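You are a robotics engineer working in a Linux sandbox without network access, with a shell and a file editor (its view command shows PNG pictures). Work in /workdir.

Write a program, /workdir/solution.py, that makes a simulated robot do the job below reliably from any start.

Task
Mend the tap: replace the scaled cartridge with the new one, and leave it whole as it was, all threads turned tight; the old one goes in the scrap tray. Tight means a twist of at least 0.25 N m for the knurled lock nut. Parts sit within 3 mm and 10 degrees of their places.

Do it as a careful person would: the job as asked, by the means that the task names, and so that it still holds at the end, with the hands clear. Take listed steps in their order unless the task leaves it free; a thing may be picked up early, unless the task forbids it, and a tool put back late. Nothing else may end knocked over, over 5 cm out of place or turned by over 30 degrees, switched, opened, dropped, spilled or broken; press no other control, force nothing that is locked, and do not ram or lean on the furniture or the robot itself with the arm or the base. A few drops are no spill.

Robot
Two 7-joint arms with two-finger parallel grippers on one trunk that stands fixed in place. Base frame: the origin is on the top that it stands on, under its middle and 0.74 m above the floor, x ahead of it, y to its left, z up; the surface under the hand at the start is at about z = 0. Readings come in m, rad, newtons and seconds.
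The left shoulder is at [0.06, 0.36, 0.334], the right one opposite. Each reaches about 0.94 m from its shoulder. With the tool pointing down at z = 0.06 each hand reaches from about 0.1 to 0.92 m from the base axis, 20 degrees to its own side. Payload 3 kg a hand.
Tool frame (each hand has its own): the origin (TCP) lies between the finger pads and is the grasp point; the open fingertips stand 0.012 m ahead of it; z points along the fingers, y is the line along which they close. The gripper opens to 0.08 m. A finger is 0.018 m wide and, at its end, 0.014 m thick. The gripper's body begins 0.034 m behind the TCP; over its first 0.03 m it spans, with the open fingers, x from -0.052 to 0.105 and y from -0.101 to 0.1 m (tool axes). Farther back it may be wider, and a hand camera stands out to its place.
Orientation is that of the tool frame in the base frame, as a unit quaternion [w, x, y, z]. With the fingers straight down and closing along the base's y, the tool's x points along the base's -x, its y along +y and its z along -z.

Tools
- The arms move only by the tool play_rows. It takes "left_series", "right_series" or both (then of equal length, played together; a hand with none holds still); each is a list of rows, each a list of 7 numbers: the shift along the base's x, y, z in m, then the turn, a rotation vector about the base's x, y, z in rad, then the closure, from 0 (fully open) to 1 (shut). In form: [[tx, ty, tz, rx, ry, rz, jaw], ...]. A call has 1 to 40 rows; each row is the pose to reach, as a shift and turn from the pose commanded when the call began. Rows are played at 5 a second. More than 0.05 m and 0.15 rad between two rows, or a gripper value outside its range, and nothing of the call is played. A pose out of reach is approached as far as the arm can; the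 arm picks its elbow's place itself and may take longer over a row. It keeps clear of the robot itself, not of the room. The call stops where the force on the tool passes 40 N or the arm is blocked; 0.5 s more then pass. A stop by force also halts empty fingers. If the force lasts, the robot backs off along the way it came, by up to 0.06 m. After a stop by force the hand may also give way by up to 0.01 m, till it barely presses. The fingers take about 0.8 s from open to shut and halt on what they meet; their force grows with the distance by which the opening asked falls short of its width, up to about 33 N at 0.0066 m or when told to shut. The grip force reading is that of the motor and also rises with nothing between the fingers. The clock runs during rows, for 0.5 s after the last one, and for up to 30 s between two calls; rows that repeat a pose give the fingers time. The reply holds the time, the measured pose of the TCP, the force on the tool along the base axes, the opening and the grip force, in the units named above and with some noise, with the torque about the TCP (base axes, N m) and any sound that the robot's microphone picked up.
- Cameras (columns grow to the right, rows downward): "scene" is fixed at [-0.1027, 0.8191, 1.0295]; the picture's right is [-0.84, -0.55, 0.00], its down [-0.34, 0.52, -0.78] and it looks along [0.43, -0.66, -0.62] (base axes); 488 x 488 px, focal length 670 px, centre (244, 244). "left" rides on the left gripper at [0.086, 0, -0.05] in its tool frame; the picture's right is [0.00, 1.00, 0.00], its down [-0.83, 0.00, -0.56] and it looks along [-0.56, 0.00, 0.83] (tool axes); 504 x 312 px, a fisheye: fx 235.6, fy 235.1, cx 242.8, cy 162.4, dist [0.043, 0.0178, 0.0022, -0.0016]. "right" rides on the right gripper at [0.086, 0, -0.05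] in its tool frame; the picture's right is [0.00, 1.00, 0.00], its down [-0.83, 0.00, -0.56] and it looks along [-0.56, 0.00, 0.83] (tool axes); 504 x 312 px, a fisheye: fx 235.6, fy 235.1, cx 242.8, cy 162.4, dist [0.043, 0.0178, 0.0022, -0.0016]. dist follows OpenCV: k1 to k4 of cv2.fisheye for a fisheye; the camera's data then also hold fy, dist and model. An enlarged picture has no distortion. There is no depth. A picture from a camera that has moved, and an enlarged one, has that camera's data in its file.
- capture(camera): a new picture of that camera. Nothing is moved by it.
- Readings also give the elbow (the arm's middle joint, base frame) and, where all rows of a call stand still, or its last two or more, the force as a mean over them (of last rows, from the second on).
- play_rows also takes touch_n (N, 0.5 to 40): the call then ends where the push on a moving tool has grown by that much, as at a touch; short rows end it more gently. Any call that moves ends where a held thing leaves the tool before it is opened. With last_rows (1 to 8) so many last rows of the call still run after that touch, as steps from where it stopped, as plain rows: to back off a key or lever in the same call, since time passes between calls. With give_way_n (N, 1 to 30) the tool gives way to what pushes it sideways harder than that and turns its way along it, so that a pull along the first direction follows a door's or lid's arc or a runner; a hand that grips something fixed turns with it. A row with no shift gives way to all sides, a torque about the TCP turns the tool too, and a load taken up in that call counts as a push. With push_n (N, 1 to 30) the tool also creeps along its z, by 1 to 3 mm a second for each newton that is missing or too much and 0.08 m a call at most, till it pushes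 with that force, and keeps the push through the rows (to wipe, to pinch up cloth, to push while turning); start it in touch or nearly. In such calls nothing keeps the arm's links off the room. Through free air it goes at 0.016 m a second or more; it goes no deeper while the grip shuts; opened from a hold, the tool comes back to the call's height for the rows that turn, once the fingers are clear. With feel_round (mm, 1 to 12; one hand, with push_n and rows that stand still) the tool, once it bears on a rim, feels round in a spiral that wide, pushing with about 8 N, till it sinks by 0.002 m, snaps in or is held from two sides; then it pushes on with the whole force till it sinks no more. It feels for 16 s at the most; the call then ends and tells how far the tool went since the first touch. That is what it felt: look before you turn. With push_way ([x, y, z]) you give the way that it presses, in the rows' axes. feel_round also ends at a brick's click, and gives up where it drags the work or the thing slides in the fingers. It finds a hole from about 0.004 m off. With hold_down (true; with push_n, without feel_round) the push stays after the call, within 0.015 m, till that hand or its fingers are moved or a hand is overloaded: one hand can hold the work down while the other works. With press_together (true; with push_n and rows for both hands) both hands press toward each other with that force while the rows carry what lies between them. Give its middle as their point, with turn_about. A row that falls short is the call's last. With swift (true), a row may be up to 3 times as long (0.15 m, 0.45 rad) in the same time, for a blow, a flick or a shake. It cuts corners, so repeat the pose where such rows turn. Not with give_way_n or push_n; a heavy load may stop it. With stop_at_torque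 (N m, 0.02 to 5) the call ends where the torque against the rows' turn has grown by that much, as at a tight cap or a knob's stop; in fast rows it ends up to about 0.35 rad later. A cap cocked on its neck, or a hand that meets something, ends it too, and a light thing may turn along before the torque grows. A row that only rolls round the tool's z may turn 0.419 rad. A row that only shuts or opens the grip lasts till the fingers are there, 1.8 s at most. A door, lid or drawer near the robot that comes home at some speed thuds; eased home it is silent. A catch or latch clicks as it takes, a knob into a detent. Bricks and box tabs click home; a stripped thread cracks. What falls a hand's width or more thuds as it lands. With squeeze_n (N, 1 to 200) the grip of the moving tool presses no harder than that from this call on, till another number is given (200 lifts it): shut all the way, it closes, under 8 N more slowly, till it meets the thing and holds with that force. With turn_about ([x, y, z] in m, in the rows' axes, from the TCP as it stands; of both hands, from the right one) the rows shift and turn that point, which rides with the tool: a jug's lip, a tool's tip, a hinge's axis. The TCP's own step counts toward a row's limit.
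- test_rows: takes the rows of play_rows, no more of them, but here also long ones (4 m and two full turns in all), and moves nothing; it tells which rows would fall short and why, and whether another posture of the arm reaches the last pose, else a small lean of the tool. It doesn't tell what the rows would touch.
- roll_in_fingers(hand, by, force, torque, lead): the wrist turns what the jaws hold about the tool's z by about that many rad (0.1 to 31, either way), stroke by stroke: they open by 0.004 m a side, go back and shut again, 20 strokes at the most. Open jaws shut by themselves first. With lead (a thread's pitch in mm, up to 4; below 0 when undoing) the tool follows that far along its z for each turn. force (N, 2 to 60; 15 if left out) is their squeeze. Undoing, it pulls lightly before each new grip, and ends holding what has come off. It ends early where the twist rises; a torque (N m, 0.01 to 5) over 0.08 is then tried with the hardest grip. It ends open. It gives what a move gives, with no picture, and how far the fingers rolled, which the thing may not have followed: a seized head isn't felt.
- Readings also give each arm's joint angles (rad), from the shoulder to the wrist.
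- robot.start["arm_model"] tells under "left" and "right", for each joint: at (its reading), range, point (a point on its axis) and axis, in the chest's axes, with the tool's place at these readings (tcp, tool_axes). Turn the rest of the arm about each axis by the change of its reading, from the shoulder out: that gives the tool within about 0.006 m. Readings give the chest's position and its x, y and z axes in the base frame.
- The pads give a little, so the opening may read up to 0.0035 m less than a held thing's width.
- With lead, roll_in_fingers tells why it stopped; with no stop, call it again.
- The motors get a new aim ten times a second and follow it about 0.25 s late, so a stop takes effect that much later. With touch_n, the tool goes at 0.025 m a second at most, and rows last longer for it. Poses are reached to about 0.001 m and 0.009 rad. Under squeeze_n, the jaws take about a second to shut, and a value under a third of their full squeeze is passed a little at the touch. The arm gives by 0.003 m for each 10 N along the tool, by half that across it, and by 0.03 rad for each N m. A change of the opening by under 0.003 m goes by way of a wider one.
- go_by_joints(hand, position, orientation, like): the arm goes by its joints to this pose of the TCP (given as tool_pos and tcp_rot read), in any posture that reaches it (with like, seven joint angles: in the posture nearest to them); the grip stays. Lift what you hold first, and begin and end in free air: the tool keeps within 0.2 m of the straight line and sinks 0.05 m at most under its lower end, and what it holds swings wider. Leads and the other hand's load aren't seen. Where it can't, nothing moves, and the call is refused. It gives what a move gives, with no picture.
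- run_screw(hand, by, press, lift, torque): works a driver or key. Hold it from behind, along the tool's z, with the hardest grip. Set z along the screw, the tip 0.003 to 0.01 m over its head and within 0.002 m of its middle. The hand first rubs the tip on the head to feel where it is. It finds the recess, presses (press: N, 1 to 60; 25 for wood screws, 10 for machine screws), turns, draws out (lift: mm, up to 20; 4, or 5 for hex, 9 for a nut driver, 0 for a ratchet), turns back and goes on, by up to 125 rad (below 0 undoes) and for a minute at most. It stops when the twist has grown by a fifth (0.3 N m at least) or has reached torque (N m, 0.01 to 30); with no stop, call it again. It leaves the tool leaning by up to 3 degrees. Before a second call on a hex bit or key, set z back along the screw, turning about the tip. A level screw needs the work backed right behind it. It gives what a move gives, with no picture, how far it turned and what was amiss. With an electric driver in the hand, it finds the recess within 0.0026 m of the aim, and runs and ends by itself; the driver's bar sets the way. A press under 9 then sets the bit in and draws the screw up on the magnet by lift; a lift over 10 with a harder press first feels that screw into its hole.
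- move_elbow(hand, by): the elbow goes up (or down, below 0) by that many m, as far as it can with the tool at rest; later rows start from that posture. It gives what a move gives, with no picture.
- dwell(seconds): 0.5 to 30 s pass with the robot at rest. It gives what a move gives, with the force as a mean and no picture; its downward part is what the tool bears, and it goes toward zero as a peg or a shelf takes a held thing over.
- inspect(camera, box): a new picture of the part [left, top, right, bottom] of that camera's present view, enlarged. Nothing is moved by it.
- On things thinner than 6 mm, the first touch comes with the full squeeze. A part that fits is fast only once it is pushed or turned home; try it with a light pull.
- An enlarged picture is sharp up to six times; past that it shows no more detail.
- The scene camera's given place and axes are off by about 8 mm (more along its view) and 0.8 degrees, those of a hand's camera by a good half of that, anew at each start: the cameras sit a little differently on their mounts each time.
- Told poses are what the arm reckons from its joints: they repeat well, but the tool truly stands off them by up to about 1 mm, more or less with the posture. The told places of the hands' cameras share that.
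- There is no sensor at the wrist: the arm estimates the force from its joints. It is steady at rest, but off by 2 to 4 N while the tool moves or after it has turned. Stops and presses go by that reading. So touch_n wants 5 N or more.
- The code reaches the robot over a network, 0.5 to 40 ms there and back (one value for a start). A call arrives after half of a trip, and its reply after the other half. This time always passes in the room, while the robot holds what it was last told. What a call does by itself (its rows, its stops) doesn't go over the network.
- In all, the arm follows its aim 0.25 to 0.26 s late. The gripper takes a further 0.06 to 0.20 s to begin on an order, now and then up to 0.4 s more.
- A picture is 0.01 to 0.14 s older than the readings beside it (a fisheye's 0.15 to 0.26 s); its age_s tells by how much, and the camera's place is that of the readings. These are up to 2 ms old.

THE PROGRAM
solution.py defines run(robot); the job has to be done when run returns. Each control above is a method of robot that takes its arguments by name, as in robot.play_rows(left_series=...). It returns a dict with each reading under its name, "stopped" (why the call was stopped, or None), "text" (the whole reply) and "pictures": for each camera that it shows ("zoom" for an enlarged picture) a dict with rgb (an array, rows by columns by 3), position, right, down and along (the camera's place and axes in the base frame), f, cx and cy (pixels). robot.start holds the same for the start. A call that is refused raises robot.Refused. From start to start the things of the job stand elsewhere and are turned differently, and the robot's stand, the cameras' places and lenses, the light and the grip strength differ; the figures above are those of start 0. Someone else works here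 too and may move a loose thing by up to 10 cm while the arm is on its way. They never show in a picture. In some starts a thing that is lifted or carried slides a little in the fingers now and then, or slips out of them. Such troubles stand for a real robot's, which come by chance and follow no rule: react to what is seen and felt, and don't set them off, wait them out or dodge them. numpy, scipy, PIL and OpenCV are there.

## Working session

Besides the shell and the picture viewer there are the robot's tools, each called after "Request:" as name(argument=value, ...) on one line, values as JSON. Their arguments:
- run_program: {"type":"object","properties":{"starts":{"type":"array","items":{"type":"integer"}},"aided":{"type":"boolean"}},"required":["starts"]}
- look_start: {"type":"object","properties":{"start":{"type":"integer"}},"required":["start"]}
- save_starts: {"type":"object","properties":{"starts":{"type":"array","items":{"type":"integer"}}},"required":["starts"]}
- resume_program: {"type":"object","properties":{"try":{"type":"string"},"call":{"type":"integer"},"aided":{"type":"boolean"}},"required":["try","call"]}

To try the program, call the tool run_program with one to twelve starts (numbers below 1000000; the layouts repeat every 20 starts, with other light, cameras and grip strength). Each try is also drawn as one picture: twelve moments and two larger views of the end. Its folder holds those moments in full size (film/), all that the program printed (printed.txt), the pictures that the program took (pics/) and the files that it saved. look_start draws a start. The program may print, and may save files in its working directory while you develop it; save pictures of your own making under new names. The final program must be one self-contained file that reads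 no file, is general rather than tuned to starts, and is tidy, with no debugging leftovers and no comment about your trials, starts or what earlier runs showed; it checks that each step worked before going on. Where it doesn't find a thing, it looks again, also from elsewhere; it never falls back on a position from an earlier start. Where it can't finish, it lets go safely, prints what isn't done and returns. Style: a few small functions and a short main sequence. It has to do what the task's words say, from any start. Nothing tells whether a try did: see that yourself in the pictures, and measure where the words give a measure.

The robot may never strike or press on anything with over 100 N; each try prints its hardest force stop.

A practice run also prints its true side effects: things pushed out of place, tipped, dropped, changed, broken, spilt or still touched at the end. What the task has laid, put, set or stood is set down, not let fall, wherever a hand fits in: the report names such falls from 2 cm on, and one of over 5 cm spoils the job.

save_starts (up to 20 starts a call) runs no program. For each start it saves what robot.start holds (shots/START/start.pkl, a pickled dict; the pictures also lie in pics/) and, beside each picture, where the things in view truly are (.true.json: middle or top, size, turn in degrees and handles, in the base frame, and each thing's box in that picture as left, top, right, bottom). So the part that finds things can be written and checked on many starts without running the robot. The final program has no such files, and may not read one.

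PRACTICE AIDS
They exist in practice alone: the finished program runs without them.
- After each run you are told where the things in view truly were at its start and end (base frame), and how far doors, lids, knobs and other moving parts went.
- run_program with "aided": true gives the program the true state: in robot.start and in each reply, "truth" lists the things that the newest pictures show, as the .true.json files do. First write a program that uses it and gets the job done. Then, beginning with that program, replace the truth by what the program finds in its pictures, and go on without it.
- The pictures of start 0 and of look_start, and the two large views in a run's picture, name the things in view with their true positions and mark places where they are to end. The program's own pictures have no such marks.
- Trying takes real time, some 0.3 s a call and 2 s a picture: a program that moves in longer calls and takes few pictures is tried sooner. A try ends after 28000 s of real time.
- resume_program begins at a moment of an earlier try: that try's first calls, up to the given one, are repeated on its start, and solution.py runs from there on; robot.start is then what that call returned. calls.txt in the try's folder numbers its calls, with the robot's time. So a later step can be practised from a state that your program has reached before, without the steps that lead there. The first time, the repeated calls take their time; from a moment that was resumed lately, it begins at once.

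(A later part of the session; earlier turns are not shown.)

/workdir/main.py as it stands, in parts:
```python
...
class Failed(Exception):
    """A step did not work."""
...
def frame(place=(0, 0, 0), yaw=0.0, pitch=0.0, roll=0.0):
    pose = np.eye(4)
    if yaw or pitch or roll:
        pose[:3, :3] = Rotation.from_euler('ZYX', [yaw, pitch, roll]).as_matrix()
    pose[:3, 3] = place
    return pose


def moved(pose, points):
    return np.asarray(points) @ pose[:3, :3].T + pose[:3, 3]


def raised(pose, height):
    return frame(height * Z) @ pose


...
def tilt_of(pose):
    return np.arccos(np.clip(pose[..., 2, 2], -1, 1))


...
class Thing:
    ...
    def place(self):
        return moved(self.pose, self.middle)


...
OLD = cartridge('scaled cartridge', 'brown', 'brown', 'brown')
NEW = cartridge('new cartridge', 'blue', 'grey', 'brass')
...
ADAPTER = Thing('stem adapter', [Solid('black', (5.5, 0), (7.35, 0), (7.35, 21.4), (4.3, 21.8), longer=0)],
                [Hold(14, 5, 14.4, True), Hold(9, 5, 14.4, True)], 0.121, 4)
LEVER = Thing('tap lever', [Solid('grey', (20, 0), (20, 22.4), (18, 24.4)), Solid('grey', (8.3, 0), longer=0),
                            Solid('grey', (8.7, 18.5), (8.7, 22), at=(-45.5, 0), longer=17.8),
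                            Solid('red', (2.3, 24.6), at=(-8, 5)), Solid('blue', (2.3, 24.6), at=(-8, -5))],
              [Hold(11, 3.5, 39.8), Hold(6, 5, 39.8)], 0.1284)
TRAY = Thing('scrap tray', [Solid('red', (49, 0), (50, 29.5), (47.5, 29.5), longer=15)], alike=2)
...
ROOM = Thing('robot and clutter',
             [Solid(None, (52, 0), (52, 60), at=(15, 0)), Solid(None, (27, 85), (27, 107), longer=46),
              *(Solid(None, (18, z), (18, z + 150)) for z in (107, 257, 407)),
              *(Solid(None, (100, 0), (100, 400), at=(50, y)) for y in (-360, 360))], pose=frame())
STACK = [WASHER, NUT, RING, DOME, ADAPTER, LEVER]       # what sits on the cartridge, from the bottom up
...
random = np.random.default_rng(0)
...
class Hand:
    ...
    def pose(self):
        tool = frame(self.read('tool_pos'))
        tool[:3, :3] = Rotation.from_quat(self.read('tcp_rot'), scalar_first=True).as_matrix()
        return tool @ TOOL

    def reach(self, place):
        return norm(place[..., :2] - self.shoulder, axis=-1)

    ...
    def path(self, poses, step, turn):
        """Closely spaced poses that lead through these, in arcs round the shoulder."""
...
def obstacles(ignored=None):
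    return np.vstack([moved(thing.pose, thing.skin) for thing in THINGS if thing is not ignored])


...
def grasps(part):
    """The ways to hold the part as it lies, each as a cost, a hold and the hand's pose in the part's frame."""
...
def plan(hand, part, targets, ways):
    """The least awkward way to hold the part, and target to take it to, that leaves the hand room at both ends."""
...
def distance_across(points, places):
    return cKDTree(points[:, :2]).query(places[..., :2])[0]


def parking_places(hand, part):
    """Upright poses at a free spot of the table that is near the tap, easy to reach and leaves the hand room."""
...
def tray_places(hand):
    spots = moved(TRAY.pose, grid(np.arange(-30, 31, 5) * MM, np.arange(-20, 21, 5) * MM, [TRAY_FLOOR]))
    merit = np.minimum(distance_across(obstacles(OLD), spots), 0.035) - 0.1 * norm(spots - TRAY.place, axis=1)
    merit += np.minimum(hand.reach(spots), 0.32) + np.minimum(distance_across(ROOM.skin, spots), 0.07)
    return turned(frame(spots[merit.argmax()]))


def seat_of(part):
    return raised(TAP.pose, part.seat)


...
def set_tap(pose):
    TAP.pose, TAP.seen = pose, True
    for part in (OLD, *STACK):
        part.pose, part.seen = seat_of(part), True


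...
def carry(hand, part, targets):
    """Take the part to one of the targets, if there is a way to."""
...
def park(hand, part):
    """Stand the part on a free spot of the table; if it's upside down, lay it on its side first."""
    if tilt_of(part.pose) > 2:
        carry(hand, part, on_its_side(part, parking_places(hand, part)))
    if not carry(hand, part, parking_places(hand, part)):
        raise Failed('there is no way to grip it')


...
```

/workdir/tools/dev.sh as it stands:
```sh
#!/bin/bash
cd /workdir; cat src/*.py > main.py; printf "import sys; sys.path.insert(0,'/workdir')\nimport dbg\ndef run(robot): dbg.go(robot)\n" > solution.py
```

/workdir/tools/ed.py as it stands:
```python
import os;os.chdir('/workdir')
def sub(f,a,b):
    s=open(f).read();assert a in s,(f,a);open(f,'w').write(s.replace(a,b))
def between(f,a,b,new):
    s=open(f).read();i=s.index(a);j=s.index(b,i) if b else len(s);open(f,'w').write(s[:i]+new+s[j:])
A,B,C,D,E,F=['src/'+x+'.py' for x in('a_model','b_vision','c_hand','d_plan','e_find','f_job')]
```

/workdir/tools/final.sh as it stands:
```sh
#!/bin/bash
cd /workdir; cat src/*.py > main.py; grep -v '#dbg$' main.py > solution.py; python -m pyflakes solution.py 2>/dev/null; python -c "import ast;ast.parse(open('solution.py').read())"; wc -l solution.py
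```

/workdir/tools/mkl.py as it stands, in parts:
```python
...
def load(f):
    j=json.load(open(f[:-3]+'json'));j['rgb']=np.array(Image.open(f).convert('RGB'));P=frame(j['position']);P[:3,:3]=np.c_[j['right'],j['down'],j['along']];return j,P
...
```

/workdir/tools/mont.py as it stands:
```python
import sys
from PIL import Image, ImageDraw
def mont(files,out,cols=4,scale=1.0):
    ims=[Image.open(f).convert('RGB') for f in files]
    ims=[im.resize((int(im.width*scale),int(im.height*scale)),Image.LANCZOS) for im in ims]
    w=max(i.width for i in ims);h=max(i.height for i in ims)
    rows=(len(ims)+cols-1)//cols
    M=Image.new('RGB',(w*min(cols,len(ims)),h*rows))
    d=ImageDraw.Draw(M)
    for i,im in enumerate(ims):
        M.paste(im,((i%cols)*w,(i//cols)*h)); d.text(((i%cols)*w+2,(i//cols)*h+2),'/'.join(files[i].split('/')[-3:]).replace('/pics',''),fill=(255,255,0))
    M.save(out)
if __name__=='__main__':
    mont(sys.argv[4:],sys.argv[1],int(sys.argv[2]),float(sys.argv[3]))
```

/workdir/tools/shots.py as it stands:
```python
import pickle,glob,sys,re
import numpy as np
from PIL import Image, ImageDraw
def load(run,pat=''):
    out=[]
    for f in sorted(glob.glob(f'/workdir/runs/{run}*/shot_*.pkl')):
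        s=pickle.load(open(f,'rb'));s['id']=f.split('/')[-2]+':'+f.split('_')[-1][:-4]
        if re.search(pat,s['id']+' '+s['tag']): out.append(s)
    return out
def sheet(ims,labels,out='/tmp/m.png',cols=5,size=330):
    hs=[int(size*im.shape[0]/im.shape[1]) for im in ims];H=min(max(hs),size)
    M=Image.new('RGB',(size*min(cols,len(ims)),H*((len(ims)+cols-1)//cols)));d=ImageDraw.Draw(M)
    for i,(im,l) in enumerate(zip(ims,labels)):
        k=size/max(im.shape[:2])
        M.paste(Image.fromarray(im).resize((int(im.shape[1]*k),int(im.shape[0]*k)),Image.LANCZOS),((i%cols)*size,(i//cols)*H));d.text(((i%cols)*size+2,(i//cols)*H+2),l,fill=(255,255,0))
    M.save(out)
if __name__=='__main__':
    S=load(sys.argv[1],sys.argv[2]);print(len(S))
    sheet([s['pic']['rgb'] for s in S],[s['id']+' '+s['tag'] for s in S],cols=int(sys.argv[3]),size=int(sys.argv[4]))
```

```bash
cd /workdir
cat runs/033_start62/printed.txt; ls runs/033_start62/pics | tail -70 | grep png | tr '\n' ' '; sed -n '595,660p' runs/033_start62/calls.txt | tr '\n' ';'
```

```text
tap lever: stopped in row 9 (left hand): the held thing left the tool; the commanded pose is now the measured one
tap lever: there is no way to grip it
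tap lever: there is no way to grip it
tap lever: there is no way to grip it
tap lever: there is no way to grip it
tap lever: there is no way to grip it
Stopped: gave up on the tap lever. Not done: put_on tap lever
640_zoom.png 644_zoom.png 647_zoom.png 662_zoom.png 663_zoom.png 666_zoom.png 670_zoom.png 673_zoom.png 676_zoom.png 679_zoom.png 682_zoom.png 685_zoom.png 689_zoom.png 702_zoom.png 710_zoom.png 714_zoom.png 715_zoom.png 718_zoom.png 722_zoom.png 725_zoom.png 728_zoom.png 729_zoom.png 732_zoom.png 735_zoom.png 738_zoom.png 741_zoom.png 742_zoom.png 746_zoom.png 749_zoom.png 752_zoom.png 755_zoom.png 756_zoom.png 759_zoom.png 762_zoom.png 765_zoom.png 595 807.4 s inspect;596 808.6 s play_rows;597 809.3 s play_rows;598 810.0 s play_rows;599 813.4 s play_rows;600 814.1 s play_rows;601 814.9 s play_rows;602 815.6 s play_rows;603 817.0 s play_rows;604 818.8 s play_rows;605 821.0 s play_rows;606 822.0 s dwell;607 824.1 s play_rows;608 829.0 s play_rows;609 830.0 s dwell;610 830.0 s inspect;611 830.2 s inspect;612 835.1 s play_rows;613 836.1 s dwell;614 836.1 s inspect;615 837.9 s play_rows;616 838.9 s dwell;617 838.9 s inspect;618 840.7 s play_rows;619 841.7 s dwell;620 841.7 s inspect;621 852.0 s play_rows;622 853.0 s dwell;623 853.0 s inspect;624 855.5 s play_rows;625 856.5 s dwell;626 856.5 s inspect;627 858.5 s play_rows;628 859.5 s dwell;629 859.5 s inspect;630 861.3 s play_rows;631 862.3 s dwell;632 862.3 s inspect;633 874.2 s test_rows;634 880.1 s play_rows;635 881.1 s dwell;636 881.1 s inspect;637 882.1 s play_rows;638 882.8 s play_rows;639 883.5 s play_rows;640 886.9 s play_rows;641 887.6 s play_rows;642 888.3 s play_rows;643 889.0 s play_rows;644 890.6 s play_rows;645 892.2 s play_rows;646 899.7 s play_rows;647 900.7 s dwell;648 900.7 s inspect;649 902.4 s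 play_rows;650 903.1 s play_rows;651 903.8 s play_rows;652 906.0 s play_rows;653 907.1 s play_rows;654 908.9 s play_rows;655 909.9 s dwell;656 909.9 s inspect;657 913.0 s play_rows;658 918.1 s play_rows;659 919.1 s dwell;660 919.1 s inspect;
```

View /workdir/runs/033_start62/film.png

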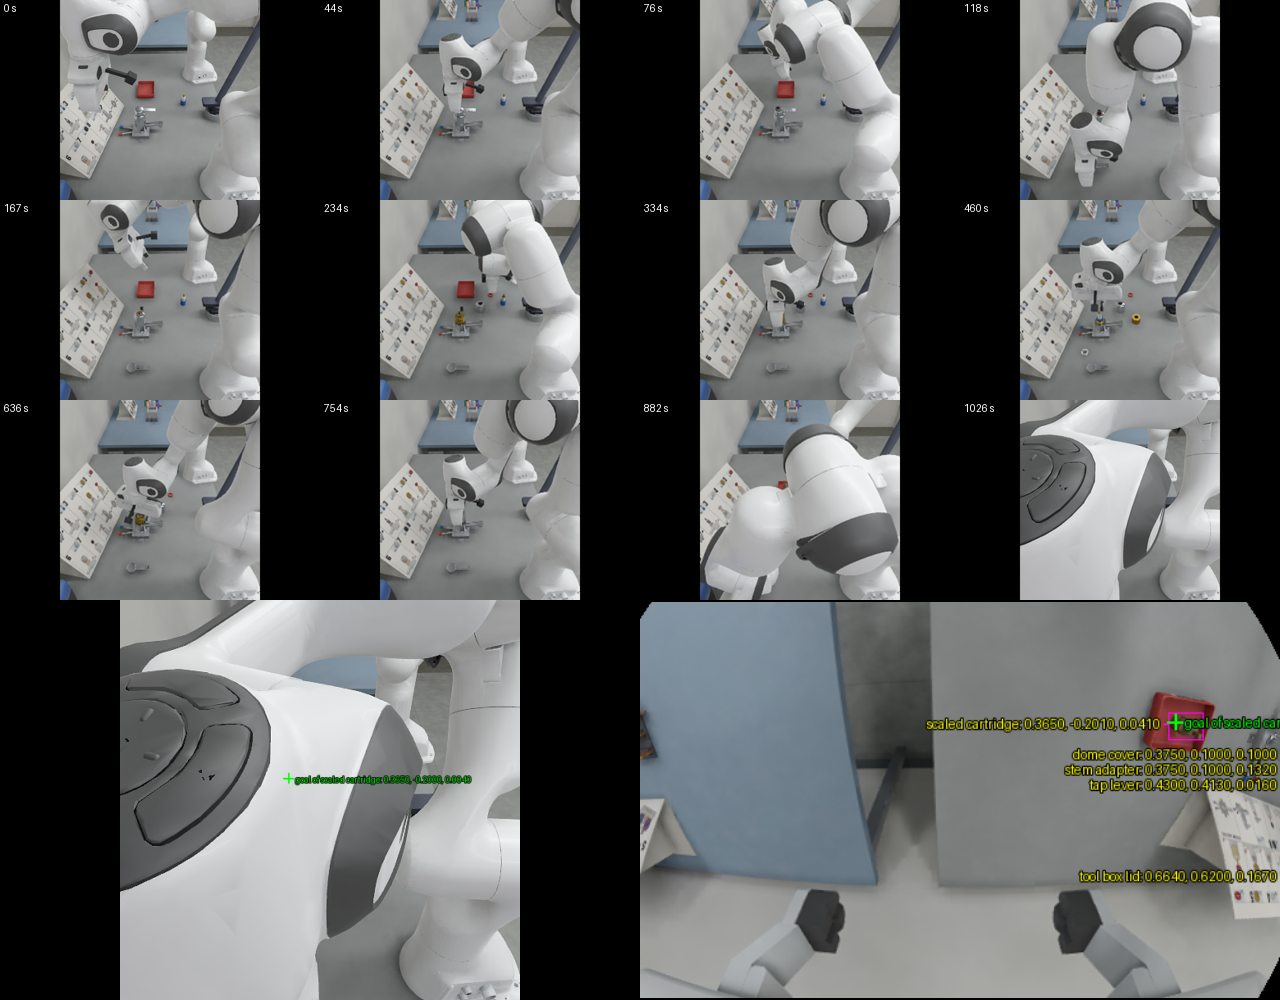

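```bash
cd /workdir/runs/033_start62/pics && python /workdir/tools/mont.py /tmp/m.png 6 0.4 647_zoom.png 666_zoom.png 670_zoom.png 673_zoom.png 676_zoom.png 679_zoom.png 682_zoom.png 685_zoom.png 689_zoom.png 702_zoom.png 710_zoom.png 714_zoom.png 718_zoom.png 722_zoom.png 725_zoom.png 732_zoom.png 735_zoom.png 738_zoom.png; sed -n '660,712p' ../calls.txt | tr '\n' ';'; python -c "
from PIL import Image;print(Image.open('/tmp/m.png').size)"
```

```text
660 919.1 s inspect;661 919.2 s inspect;662 925.1 s play_rows;663 926.1 s dwell;664 926.1 s inspect;665 928.3 s play_rows;666 929.3 s dwell;667 929.3 s inspect;668 931.4 s play_rows;669 932.5 s dwell;670 932.5 s inspect;671 946.9 s play_rows;672 947.9 s dwell;673 947.9 s inspect;674 948.0 s inspect;675 954.0 s play_rows;676 955.0 s dwell;677 955.0 s inspect;678 957.0 s play_rows;679 958.0 s dwell;680 958.0 s inspect;681 960.2 s play_rows;682 961.2 s dwell;683 961.2 s inspect;684 973.0 s play_rows;685 974.0 s dwell;686 974.0 s inspect;687 974.1 s inspect;688 980.0 s play_rows;689 981.0 s dwell;690 981.0 s inspect;691 983.0 s play_rows;692 984.0 s dwell;693 984.0 s inspect;694 986.2 s play_rows;695 987.2 s dwell;696 987.2 s inspect;697 999.8 s play_rows;698 1000.8 s dwell;699 1000.8 s inspect;700 1000.9 s inspect;701 1006.8 s play_rows;702 1007.8 s dwell;703 1007.8 s inspect;704 1009.8 s play_rows;705 1010.8 s dwell;706 1010.8 s inspect;707 1013.0 s play_rows;708 1014.0 s dwell;709 1014.0 s inspect;710 1024.1 s play_rows;711 1025.1 s dwell;712 1026.2 s play_rows;(1206, 603)
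```

View /tmp/m.png

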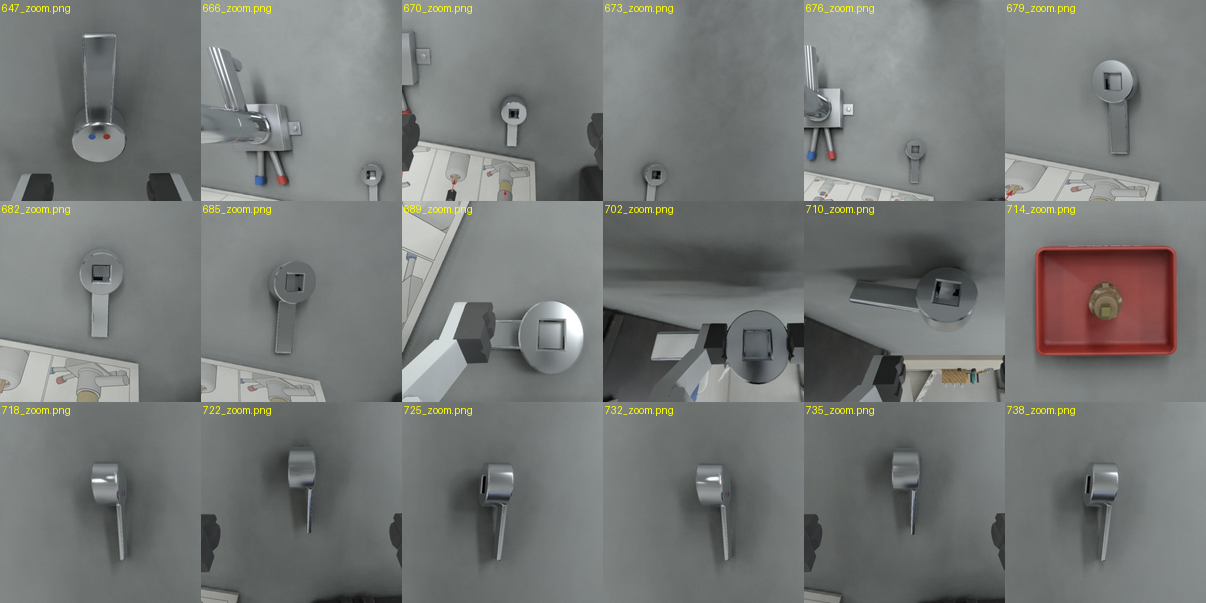

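```bash
cd /workdir && python - <<'E'
import sys;sys.path.insert(0,'tools')
from ed import *
between(D,'def on_its_side','def tray_places','''def tipped(part, poses, angle):
    """These poses on the table, tipped to either side by the angle."""
    leaning = [pose @ frame(roll=roll) for pose in poses for roll in {-angle, angle}]
    return [raised(pose, -moved(pose, part.skin)[:, 2].min()) for pose in leaning]


''')
between(F,'def park','def deliver','''def park(hand, part):
    """Stand the part on a free spot of the table, or failing that, get it as near to upright as one grip allows."""
    places, rights_itself = parking_places(hand, part), 0.65 * np.arctan2(part.solids[0].radius, part.middle[2])
    tilts = [tilt for tilt in (rights_itself, np.pi / 2) if tilt < tilt_of(part.pose) - 0.4]
    if not any(carry(hand, part, tipped(part, places, tilt)) for tilt in (0, *tilts)):
        raise Failed('there is no way to grip it')


''')
E
cat src/*.py > main.py; cat tools/ft.py; cat > tools/simfall.py <<'E'
"offline planning for fallen parts"
import sys;sys.path.insert(0,'/workdir/tools')
from ft import *
L=pickle.load(open('/workdir/tools/layouts.pkl','rb'));base=ROOM.skin.copy()
class R: start={'pictures':{'left':0,'right':0}}
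Hand.can_reach=lambda s,way:all(.28<s.reach(moved(p,.21*Z))<.78 for p in way)
rng=np.random.default_rng(1);import collections;S=collections.defaultdict(list)
def lie(p,kind,spot):
    q=frame(spot,rng.uniform(0,6.3))@frame(roll=np.pi/2*kind)@frame(yaw=0.18*(kind==1) if p is LEVER else 0 if p is ADAPTER else rng.uniform(-3,0))
    return raised(q,-moved(q,p.skin)[:,2].min())
for k in map(int,sys.argv[1:]):
    (tap,tray,new),cl=L[k];set_tap(frame(np.round(tap[:3,3]*40)/40));TRAY.pose,NEW.pose=tray,new;ROOM.skin=np.vstack([base,cl])
    hand=min([Hand(R,s) for s in('left','right')],key=awkwardness)
    for p in STACK[::-1]: p.pose=parking_places(hand,p)[0]
    OLD.pose=tray_places(hand)[0]
    for p in (NEW,*STACK):
        home=p.pose[:3,3]
        for kind in (1,1,2):
            if kind==2 and p is NEW: continue
            while True:
                p.pose=lie(p,kind,home+np.r_[rng.normal(0,.03,2),0])
                if distance_across(obstacles(p),moved(p.pose,p.skin)).min()>.004: break
            places,r=parking_places(hand,p),.65*np.arctan2(p.solids[0].radius,p.middle[2]);t0=time.time();res='X'
            for name,t in (('u',0),('t',r),('s',np.pi/2))[:1+kind]:
                if plan(hand,p,tipped(p,places,t),grasps(p)): res=name;break
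            S[p.name,kind].append('%s%.0f'%(res,time.time()-t0))
            if res=='X': print(k,hand.side,p.name,kind,p.place.round(2),'axis',p.pose[:3,2].round(2),'reach %.2f'%hand.reach(p.place),'free %.3f'%distance_across(obstacles(p),moved(p.pose,p.skin)).min(),'to',places[0][:2,3].round(2),flush=True)
        p.pose=seat_of(p)
for k,v in S.items(): print(k,' '.join(v))
E
(python tools/simfall.py 0 2 4 6 9 > /tmp/a.txt & python tools/simfall.py 11 12 15 16 19 > /tmp/b.txt; wait); cat /tmp/a.txt /tmp/b.txt
```

```text
import sys,os,time,pickle,glob,re;sys.path.insert(0,'/workdir/tools');sys.path.insert(0,'/workdir')
os.system('cd /workdir && cat src/*.py > main.py')
from shots import sheet
from main import *
import main
main.DBG=lambda *a:None
np.set_printoptions(suppress=True,linewidth=200,precision=1)
TH={t.name:t for t in THINGS}
def fits(run,pat=''):
    for f in sorted(glob.glob(f'/workdir/runs/{run}/fit_*.pkl')):
        d=pickle.load(open(f,'rb'));d['id']=f.split('/')[-2].replace('_start','/')+':'+str(int(f[-8:-4]))
        if re.search(pat,d['id']+' '+d['tag']+' '+d['name']):
            for n,p in d['poses'].items(): TH[n].pose=p;TH[n].seen=True
            ROOM.skin=d['room'];d['t']=TH[d['name']];d['V']=[View(*a) for a in d['views']];d['q']=d['truth'].get(d['name'])
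            for v,a in zip(d['V'],d['views']): v.raw=a[0]['rgb']
            yield d
def draw(v,t,pose,im=None,col=(0,255,0)):
    im=v.raw.copy() if im is None else im;eye=moved(inv(pose),v.pose[:3,3])[None]
    for so in t.solids:
        for p,d,vis in so.outline(eye):
            for o in t.solids:
                if o is not so and o.round and len(o.axis): vis=vis&~o.hides(p,eye)
            p=p.reshape(3,-1).T if p.size else np.zeros((0,3));vis=np.broadcast_to(vis,(1,len(p)))[0]
            for u in v.pixels(moved(pose,p[vis])): cv2.circle(im,tuple(np.int32(np.clip(u,-9e3,9e3)*16)),20 if v.scale>2500 else 8,col,-1,cv2.LINE_AA,4)
    return im
0 left thrust ring 1 [ 0.3 -0.1  0. ] axis [-1. -0.  0.] reach 0.48 free 0.056 to [0.4 0.4]
0 left thrust ring 1 [ 0.2 -0.1  0. ] axis [0.9 0.3 0. ] reach 0.48 free 0.037 to [0.4 0.4]
0 left thrust ring 2 [ 0.3 -0.1  0. ] axis [ 0. -0. -1.] reach 0.49 free 0.038 to [0.4 0.4]
0 left knurled lock nut 1 [ 0.2 -0.3  0. ] axis [-0.3  1.   0. ] reach 0.72 free 0.042 to [ 0.3 -0.3]
0 left knurled lock nut 2 [ 0.3 -0.3  0. ] axis [ 0. -0. -1.] reach 0.70 free 0.062 to [ 0.3 -0.3]
0 left heat limit ring 1 [ 0.3 -0.2  0. ] axis [ 0.4 -0.9  0. ] reach 0.67 free 0.077 to [ 0.4 -0.3]
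0 left heat limit ring 2 [ 0.3 -0.2  0. ] axis [ 0.  0. -1.] reach 0.63 free 0.042 to [ 0.4 -0.3]
0 left dome cover 2 [0.4 0.2 0. ] axis [ 0. -0. -1.] reach 0.37 free 0.060 to [ 0.4 -0.3]
0 left stem adapter 1 [ 0.4 -0.1  0. ] axis [0.2 1.  0. ] reach 0.55 free 0.071 to [ 0.4 -0.3]
0 left stem adapter 1 [ 0.3 -0.1  0. ] axis [-0.8  0.6  0. ] reach 0.52 free 0.066 to [ 0.4 -0.3]
0 left stem adapter 2 [ 0.3 -0.1  0. ] axis [ 0.  0. -1.] reach 0.55 free 0.040 to [ 0.4 -0.3]
0 left tap lever 2 [0.4 0.3 0. ] axis [-0.  0. -1.] reach 0.36 free 0.087 to [0.4 0.3]
2 left thrust ring 1 [0.4 0.2 0. ] axis [ 0.4 -0.9  0. ] reach 0.40 free 0.017 to [0.4 0.4]
2 left thrust ring 1 [0.4 0.2 0. ] axis [0.9 0.4 0. ] reach 0.41 free 0.047 to [0.4 0.4]
2 left thrust ring 2 [0.5 0.2 0. ] axis [ 0. -0. -1.] reach 0.45 free 0.049 to [0.4 0.4]
2 left knurled lock nut 2 [0.2 0.1 0. ] axis [ 0.  0. -1.] reach 0.33 free 0.057 to [0.4 0.4]
2 left heat limit ring 1 [ 0.2 -0.2  0. ] axis [ 1. -0.  0.] reach 0.58 free 0.100 to [ 0.2 -0.2]
2 left heat limit ring 1 [ 0.2 -0.2  0. ] axis [-1.  -0.1  0. ] reach 0.53 free 0.104 to [ 0.2 -0.2]
2 left heat limit ring 2 [ 0.2 -0.2  0. ] axis [ 0.  0. -1.] reach 0.54 free 0.083 to [ 0.2 -0.2]
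2 left stem adapter 1 [ 0.4 -0.1  0. ] axis [-1.  -0.2  0. ] reach 0.50 free 0.073 to [ 0.2 -0. ]
2 left stem adapter 1 [ 0.4 -0.1  0. ] axis [-0.6  0.8  0. ] reach 0.53 free 0.070 to [ 0.2 -0. ]
2 left stem adapter 2 [ 0.4 -0.1  0. ] axis [-0.  0. -1.] reach 0.55 free 0.044 to [ 0.2 -0. ]
4 right new cartridge 1 [0.2 0.1 0. ] axis [0.3 0.9 0. ] reach 0.50 free 0.008 to [ 0.5 -0.3]
4 right new cartridge 1 [0.2 0.2 0. ] axis [-0.6  0.8  0. ] reach 0.54 free 0.009 to [ 0.5 -0.3]
4 right thrust ring 1 [0.3 0.  0. ] axis [0.1 1.  0. ] reach 0.48 free 0.029 to [ 0.5 -0.3]
4 right thrust ring 2 [0.2 0.  0. ] axis [ 0.  0. -1.] reach 0.44 free 0.023 to [ 0.5 -0.3]
4 right knurled lock nut 2 [0.4 0.2 0. ] axis [-0. -0. -1.] reach 0.72 free 0.042 to [ 0.5 -0.3]
4 right heat limit ring 1 [0.2 0.  0. ] axis [ 0.9 -0.4  0. ] reach 0.39 free 0.102 to [0.2 0. ]
4 right heat limit ring 1 [0.2 0.  0. ] axis [-0.3 -1.   0. ] reach 0.38 free 0.075 to [0.2 0. ]
4 right heat limit ring 2 [0.2 0.  0. ] axis [-0.  0. -1.] reach 0.40 free 0.108 to [0.2 0. ]
4 right dome cover 2 [0.2 0.1 0. ] axis [-0. -0. -1.] reach 0.52 free 0.073 to [0.1 0.1]
4 right stem adapter 1 [ 0.5 -0.   0. ] axis [0.8 0.6 0. ] reach 0.51 free 0.061 to [0.1 0.1]
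4 right stem adapter 1 [ 0.4 -0.   0. ] axis [1.  0.1 0. ] reach 0.49 free 0.051 to [0.1 0.1]
4 right stem adapter 2 [0.4 0.  0. ] axis [ 0. -0. -1.] reach 0.52 free 0.066 to [0.1 0.1]
4 right tap lever 2 [0.2 0.3 0. ] axis [ 0. -0. -1.] reach 0.68 free 0.060 to [ 0.5 -0.4]
6 right new cartridge 1 [0.1 0.1 0. ] axis [0.5 0.9 0. ] reach 0.45 free 0.022 to [ 0.5 -0.2]
6 right new cartridge 1 [ 0.1 -0.1  0. ] axis [-0.2 -1.   0. ] reach 0.31 free 0.006 to [ 0.5 -0.2]
6 right thrust ring 1 [0.2 0.  0. ] axis [0.7 0.8 0. ] reach 0.38 free 0.075 to [ 0.5 -0.2]
6 right thrust ring 1 [ 0.2 -0.   0. ] axis [-0.4 -0.9  0. ] reach 0.36 free 0.079 to [ 0.5 -0.2]
6 right thrust ring 2 [ 0.2 -0.1  0. ] axis [ 0. -0. -1.] reach 0.34 free 0.050 to [ 0.5 -0.2]
6 right heat limit ring 1 [0.3 0.1 0. ] axis [1.  0.2 0. ] reach 0.49 free 0.056 to [ 0.5 -0.2]
6 right heat limit ring 1 [0.3 0.1 0. ] axis [0.5 0.9 0. ] reach 0.54 free 0.018 to [ 0.5 -0.2]
6 right heat limit ring 2 [0.3 0.1 0. ] axis [ 0. -0. -1.] reach 0.46 free 0.062 to [ 0.5 -0.2]
6 right dome cover 1 [0.2 0.2 0. ] axis [1. 0. 0.] reach 0.55 free 0.037 to [ 0.5 -0.2]
6 right dome cover 1 [0.2 0.1 0. ] axis [-0.5  0.9  0. ] reach 0.52 free 0.049 to [ 0.5 -0.2]
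6 right stem adapter 1 [ 0.4 -0.   0. ] axis [ 0.4 -0.9  0. ] reach 0.48 free 0.030 to [0.2 0.1]
6 right stem adapter 1 [0.4 0.  0. ] axis [ 0.4 -0.9  0. ] reach 0.51 free 0.055 to [0.2 0.1]
6 right stem adapter 2 [0.4 0.1 0. ] axis [-0.  0. -1.] reach 0.52 free 0.076 to [0.2 0.1]
9 right new cartridge 1 [0.4 0.1 0. ] axis [-0.3  1.   0. ] reach 0.52 free 0.036 to [ 0.5 -0.3]
9 right thrust ring 1 [0.4 0.1 0. ] axis [-0.5 -0.9  0. ] reach 0.59 free 0.035 to [ 0.5 -0.3]
9 right thrust ring 1 [0.4 0.1 0. ] axis [0.1 1.  0. ] reach 0.57 free 0.047 to [ 0.5 -0.3]
9 right thrust ring 2 [0.4 0.1 0. ] axis [-0. -0. -1.] reach 0.61 free 0.019 to [ 0.5 -0.3]
9 right knurled lock nut 1 [ 0.5 -0.1  0. ] axis [0.3 0.9 0. ] reach 0.50 free 0.048 to [ 0.5 -0.3]
9 right knurled lock nut 2 [ 0.5 -0.1  0. ] axis [ 0.  0. -1.] reach 0.47 free 0.026 to [ 0.5 -0.3]
9 right heat limit ring 1 [0.4 0.  0. ] axis [-0.9 -0.5  0. ] reach 0.49 free 0.025 to [ 0.5 -0.3]
9 right heat limit ring 1 [0.4 0.  0. ] axis [-0.1 -1.   0. ] reach 0.52 free 0.064 to [ 0.5 -0.3]
9 right heat limit ring 2 [0.5 0.  0. ] axis [-0.  0. -1.] reach 0.55 free 0.062 to [ 0.5 -0.3]
9 right dome cover 1 [0.2 0.2 0. ] axis [-0.8  0.6  0. ] reach 0.61 free 0.033 to [ 0.5 -0.3]
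9 right dome cover 2 [0.2 0.2 0. ] axis [ 0.  0. -1.] reach 0.62 free 0.028 to [ 0.5 -0.3]
9 right stem adapter 1 [0.2 0.1 0. ] axis [1.  0.2 0. ] reach 0.46 free 0.075 to [0.3 0.1]
9 right stem adapter 1 [0.2 0.1 0. ] axis [0.9 0.4 0. ] reach 0.48 free 0.084 to [0.3 0.1]
9 right stem adapter 2 [0.2 0.1 0. ] axis [ 0.  0. -1.] reach 0.45 free 0.107 to [0.3 0.1]
9 right tap lever 1 [0.1 0.2 0. ] axis [-0.7  0.8  0. ] reach 0.54 free 0.061 to [ 0.5 -0.3]
9 right tap lever 2 [0.1 0.2 0. ] axis [-0. -0. -1.] reach 0.54 free 0.041 to [ 0.5 -0.3]
('new cartridge', 1) u1 u1 t1 u0 X3 X2 X3 X1 u1 X3
('thrust ring', 1) X5 X4 X3 X3 t1 X4 X5 X2 X4 X3
('thrust ring', 2) X1 X1 X1 X1 X2
('knurled lock nut', 1) u1 X7 u0 u1 u1 t4 u2 u1 X5 t4
('knurled lock nut', 2) X2 X1 X3 s1 X2
('heat limit ring', 1) t1 X2 X2 X2 X4 X2 X7 X9 X5 X3
('heat limit ring', 2) X1 X1 X1 X2 X1
('dome cover', 1) u1 u1 u0 u2 u1 u0 X10 X5 X3 u1
('dome cover', 2) X1 s1 X1 s1 X1
('stem adapter', 1) X1 X2 X1 X3 X1 X1 X1 X1 X2 X2
('stem adapter', 2) X0 X0 X0 X0 X0
('tap lever', 1) t1 t1 t1 t2 t1 t1 t1 t1 X1 t2
('tap lever', 2) X1 s1 X1 s1 X1
11 right new cartridge 1 [ 0.3 -0.1  0. ] axis [-0.9 -0.5  0. ] reach 0.35 free 0.046 to [ 0.4 -0.4]
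11 right thrust ring 1 [ 0.4 -0.2  0. ] axis [-1. -0.  0.] reach 0.36 free 0.046 to [ 0.4 -0.4]
11 right thrust ring 1 [ 0.4 -0.2  0. ] axis [0.9 0.3 0. ] reach 0.33 free 0.053 to [ 0.4 -0.4]
11 right thrust ring 2 [ 0.4 -0.2  0. ] axis [ 0. -0. -1.] reach 0.35 free 0.048 to [ 0.4 -0.4]
11 right knurled lock nut 2 [ 0.5 -0.4  0. ] axis [ 0. -0. -1.] reach 0.45 free 0.072 to [ 0.5 -0.4]
11 right heat limit ring 1 [ 0.3 -0.2  0. ] axis [ 0.4 -0.9  0. ] reach 0.33 free 0.104 to [ 0.3 -0.1]
11 right heat limit ring 2 [ 0.3 -0.2  0. ] axis [ 0.  0. -1.] reach 0.33 free 0.121 to [ 0.3 -0.1]
11 right dome cover 2 [0.3 0.3 0. ] axis [ 0. -0. -1.] reach 0.66 free 0.053 to [ 0.3 -0.1]
11 right stem adapter 1 [0.2 0.2 0. ] axis [0.2 1.  0. ] reach 0.58 free 0.065 to [0.2 0.2]
11 right stem adapter 1 [0.2 0.2 0. ] axis [-0.8  0.6  0. ] reach 0.57 free 0.086 to [0.2 0.2]
11 right stem adapter 2 [0.2 0.1 0. ] axis [ 0.  0. -1.] reach 0.52 free 0.058 to [0.2 0.2]
12 right thrust ring 1 [ 0.5 -0.4  0. ] axis [ 1. -0.  0.] reach 0.42 free 0.130 to [ 0.5 -0.4]
12 right thrust ring 1 [ 0.5 -0.4  0. ] axis [-1.  -0.1  0. ] reach 0.42 free 0.081 to [ 0.5 -0.4]
12 right thrust ring 2 [ 0.5 -0.4  0. ] axis [ 0.  0. -1.] reach 0.44 free 0.083 to [ 0.5 -0.4]
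12 right knurled lock nut 1 [ 0.4 -0.2  0. ] axis [0.7 0.7 0. ] reach 0.40 free 0.016 to [ 0.5 -0.3]
12 right heat limit ring 1 [0.3 0.2 0. ] axis [-1.  -0.2  0. ] reach 0.60 free 0.060 to [ 0.5 -0.3]
12 right heat limit ring 1 [0.3 0.1 0. ] axis [-0.5 -0.9  0. ] reach 0.56 free 0.035 to [ 0.5 -0.3]
12 right heat limit ring 2 [0.3 0.1 0. ] axis [ 0.  0. -1.] reach 0.56 free 0.025 to [ 0.5 -0.3]
12 right dome cover 2 [ 0.4 -0.2  0. ] axis [-0. -0. -1.] reach 0.40 free 0.062 to [ 0.5 -0.3]
12 right stem adapter 1 [ 0.5 -0.1  0. ] axis [0.6 0.8 0. ] reach 0.47 free 0.008 to [ 0.5 -0.3]
12 right stem adapter 1 [ 0.4 -0.1  0. ] axis [0.6 0.8 0. ] reach 0.45 free 0.026 to [ 0.5 -0.3]
12 right stem adapter 2 [ 0.3 -0.1  0. ] axis [-0.  0. -1.] reach 0.38 free 0.007 to [ 0.5 -0.3]
12 right tap lever 2 [0.3 0.3 0. ] axis [-0.  0. -1.] reach 0.66 free 0.085 to [ 0.5 -0.3]
15 left new cartridge 1 [ 0.2 -0.1  0. ] axis [-0.4  0.9  0. ] reach 0.52 free 0.005 to [0.4 0.3]
15 left new cartridge 1 [ 0.2 -0.2  0. ] axis [-0.8 -0.7  0. ] reach 0.56 free 0.033 to [0.4 0.3]
15 left thrust ring 1 [ 0.1 -0.1  0. ] axis [-1.  -0.2  0. ] reach 0.43 free 0.038 to [0.4 0.3]
15 left thrust ring 1 [ 0.1 -0.   0. ] axis [-0.3  1.   0. ] reach 0.38 free 0.013 to [0.4 0.3]
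15 left thrust ring 2 [ 0.2 -0.1  0. ] axis [ 0. -0. -1.] reach 0.47 free 0.039 to [0.4 0.3]
15 left knurled lock nut 2 [0.4 0.2 0. ] axis [ 0. -0. -1.] reach 0.39 free 0.066 to [0.4 0.3]
15 left heat limit ring 2 [0.2 0.1 0. ] axis [ 0. -0. -1.] reach 0.36 free 0.055 to [0.4 0.2]
15 left dome cover 1 [0.5 0.1 0. ] axis [1.  0.1 0. ] reach 0.52 free 0.064 to [0.4 0.3]
15 left dome cover 2 [0.5 0.1 0. ] axis [ 0.  0. -1.] reach 0.45 free 0.056 to [0.4 0.3]
15 left stem adapter 1 [ 0.1 -0.2  0. ] axis [ 0.1 -1.   0. ] reach 0.54 free 0.091 to [0.4 0.2]
15 left stem adapter 1 [ 0.1 -0.1  0. ] axis [0.5 0.9 0. ] reach 0.49 free 0.086 to [0.4 0.2]
15 left stem adapter 2 [ 0.1 -0.2  0. ] axis [ 0.  0. -1.] reach 0.52 free 0.103 to [0.4 0.2]
16 right new cartridge 1 [0.3 0.1 0. ] axis [-0.7  0.7  0. ] reach 0.57 free 0.013 to [ 0.5 -0.3]
16 right new cartridge 1 [0.3 0.1 0. ] axis [-0.5 -0.9  0. ] reach 0.52 free 0.027 to [ 0.5 -0.3]
16 right thrust ring 1 [0.4 0.1 0. ] axis [-0.3 -0.9  0. ] reach 0.59 free 0.030 to [ 0.5 -0.3]
16 right thrust ring 2 [0.4 0.2 0. ] axis [ 0. -0. -1.] reach 0.64 free 0.025 to [ 0.5 -0.3]
16 right knurled lock nut 1 [ 0.4 -0.1  0. ] axis [-0.  1.  0.] reach 0.41 free 0.040 to [ 0.3 -0.2]
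16 right heat limit ring 1 [ 0.5 -0.1  0. ] axis [-0.8  0.6  0. ] reach 0.52 free 0.055 to [ 0.5 -0.2]
16 right heat limit ring 1 [ 0.5 -0.1  0. ] axis [ 1.  -0.2  0. ] reach 0.48 free 0.092 to [ 0.5 -0.2]
16 right heat limit ring 2 [ 0.5 -0.1  0. ] axis [ 0.  0. -1.] reach 0.46 free 0.066 to [ 0.5 -0.2]
16 right stem adapter 1 [0.4 0.  0. ] axis [ 0.9 -0.4  0. ] reach 0.52 free 0.015 to [ 0.3 -0.1]
16 right stem adapter 1 [0.4 0.1 0. ] axis [ 1. -0.  0.] reach 0.56 free 0.075 to [ 0.3 -0.1]
16 right stem adapter 2 [0.3 0.1 0. ] axis [ 0.  0. -1.] reach 0.51 free 0.087 to [ 0.3 -0.1]
19 right new cartridge 1 [0.4 0.3 0. ] axis [0. 1. 0.] reach 0.71 free 0.012 to [ 0.5 -0.3]
19 right new cartridge 1 [0.4 0.2 0. ] axis [-0.9 -0.5  0. ] reach 0.69 free 0.013 to [ 0.5 -0.3]
19 right thrust ring 1 [0.2 0.1 0. ] axis [ 0.8 -0.5  0. ] reach 0.46 free 0.044 to [ 0.5 -0.3]
19 right thrust ring 1 [0.2 0.1 0. ] axis [0.7 0.7 0. ] reach 0.46 free 0.049 to [ 0.5 -0.3]
19 right thrust ring 2 [0.2 0.  0. ] axis [-0.  0. -1.] reach 0.44 free 0.023 to [ 0.5 -0.3]
19 right knurled lock nut 1 [0.3 0.3 0. ] axis [0.7 0.8 0. ] reach 0.70 free 0.082 to [0.3 0.3]
19 right heat limit ring 1 [0.2 0.3 0. ] axis [0.6 0.8 0. ] reach 0.63 free 0.066 to [0.3 0.3]
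19 right heat limit ring 1 [0.2 0.2 0. ] axis [1.  0.1 0. ] reach 0.63 free 0.078 to [0.3 0.3]
19 right heat limit ring 2 [0.2 0.2 0. ] axis [-0.  0. -1.] reach 0.55 free 0.026 to [0.3 0.3]
19 right dome cover 2 [0.3 0.  0. ] axis [ 0. -0. -1.] reach 0.47 free 0.041 to [0.2 0. ]
19 right stem adapter 1 [0.4 0.  0. ] axis [-0.7 -0.7  0. ] reach 0.50 free 0.038 to [0.2 0. ]
19 right stem adapter 1 [ 0.4 -0.   0. ] axis [0.4 0.9 0. ] reach 0.52 free 0.078 to [0.2 0. ]
19 right stem adapter 2 [ 0.5 -0.   0. ] axis [ 0.  0. -1.] reach 0.54 free 0.065 to [0.2 0. ]
('new cartridge', 1) u1 X2 u1 u2 X3 X2 X4 X4 X2 X5
('thrust ring', 1) X1 X2 X3 X2 X2 X1 t1 X6 X5 X7
('thrust ring', 2) X1 X1 X1 X2 X2
('knurled lock nut', 1) t2 u0 u0 X4 t3 t3 X4 t2 u1 X6
('knurled lock nut', 2) X1 s1 X2 s1 s1
('heat limit ring', 1) t1 X2 X7 X7 t1 t1 X4 X3 X3 X6
('heat limit ring', 2) X0 X2 X1 X1 X1
('dome cover', 1) t2 u1 u0 u0 X4 u1 u0 u1 u3 u0
('dome cover', 2) X1 X1 X1 s1 X2
('stem adapter', 1) X1 X0 X1 X1 X1 X1 X1 X1 X1 X1
('stem adapter', 2) X0 X0 X0 X0 X0
('tap lever', 1) t1 t2 t2 t2 t1 t2 t2 t1 t1 t1
('tap lever', 2) s1 X1 s1 s1 s1
```

```bash
cd /workdir && sed -i "s/            if res=='X': print/            if res=='X' and os.environ.get('V'): print/" tools/simfall.py; for d in runs/02[3467]_*; do grep -A1 -E 'held thing left' $d/log.txt | grep -E 'LOST' | sed "s/^/${d:5} /" | cut -c1-150; done; grep -c 'no longer in' runs/02[3467]_*/log.txt | grep -v ':0'; grep -hE 'MOVED' runs/02[67]_*/log.txt | grep -vE 'nut|thrust' | cut -c1-130 | head -24
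```

```text
024_start0    ** 9 16.6 tap lever LOST [0.298, 0.051, 0.163] -90.0 -> [0.414, 0.082, 0.023] 135.0 tilt 157
026_start36    ** 140 216.0 dome cover LOST [0.325, 0.25, 0.178] -90.0 -> [0.437, 0.114, 0.026] -90.0 tilt 0
runs/027_start52/log.txt:1
   ** 343 499.6 scaled cartridge MOVED [0.278, 0.184, 0.015] 179.0 -> [0.27, 0.185, 0.014] 179.0 tilt 90
```

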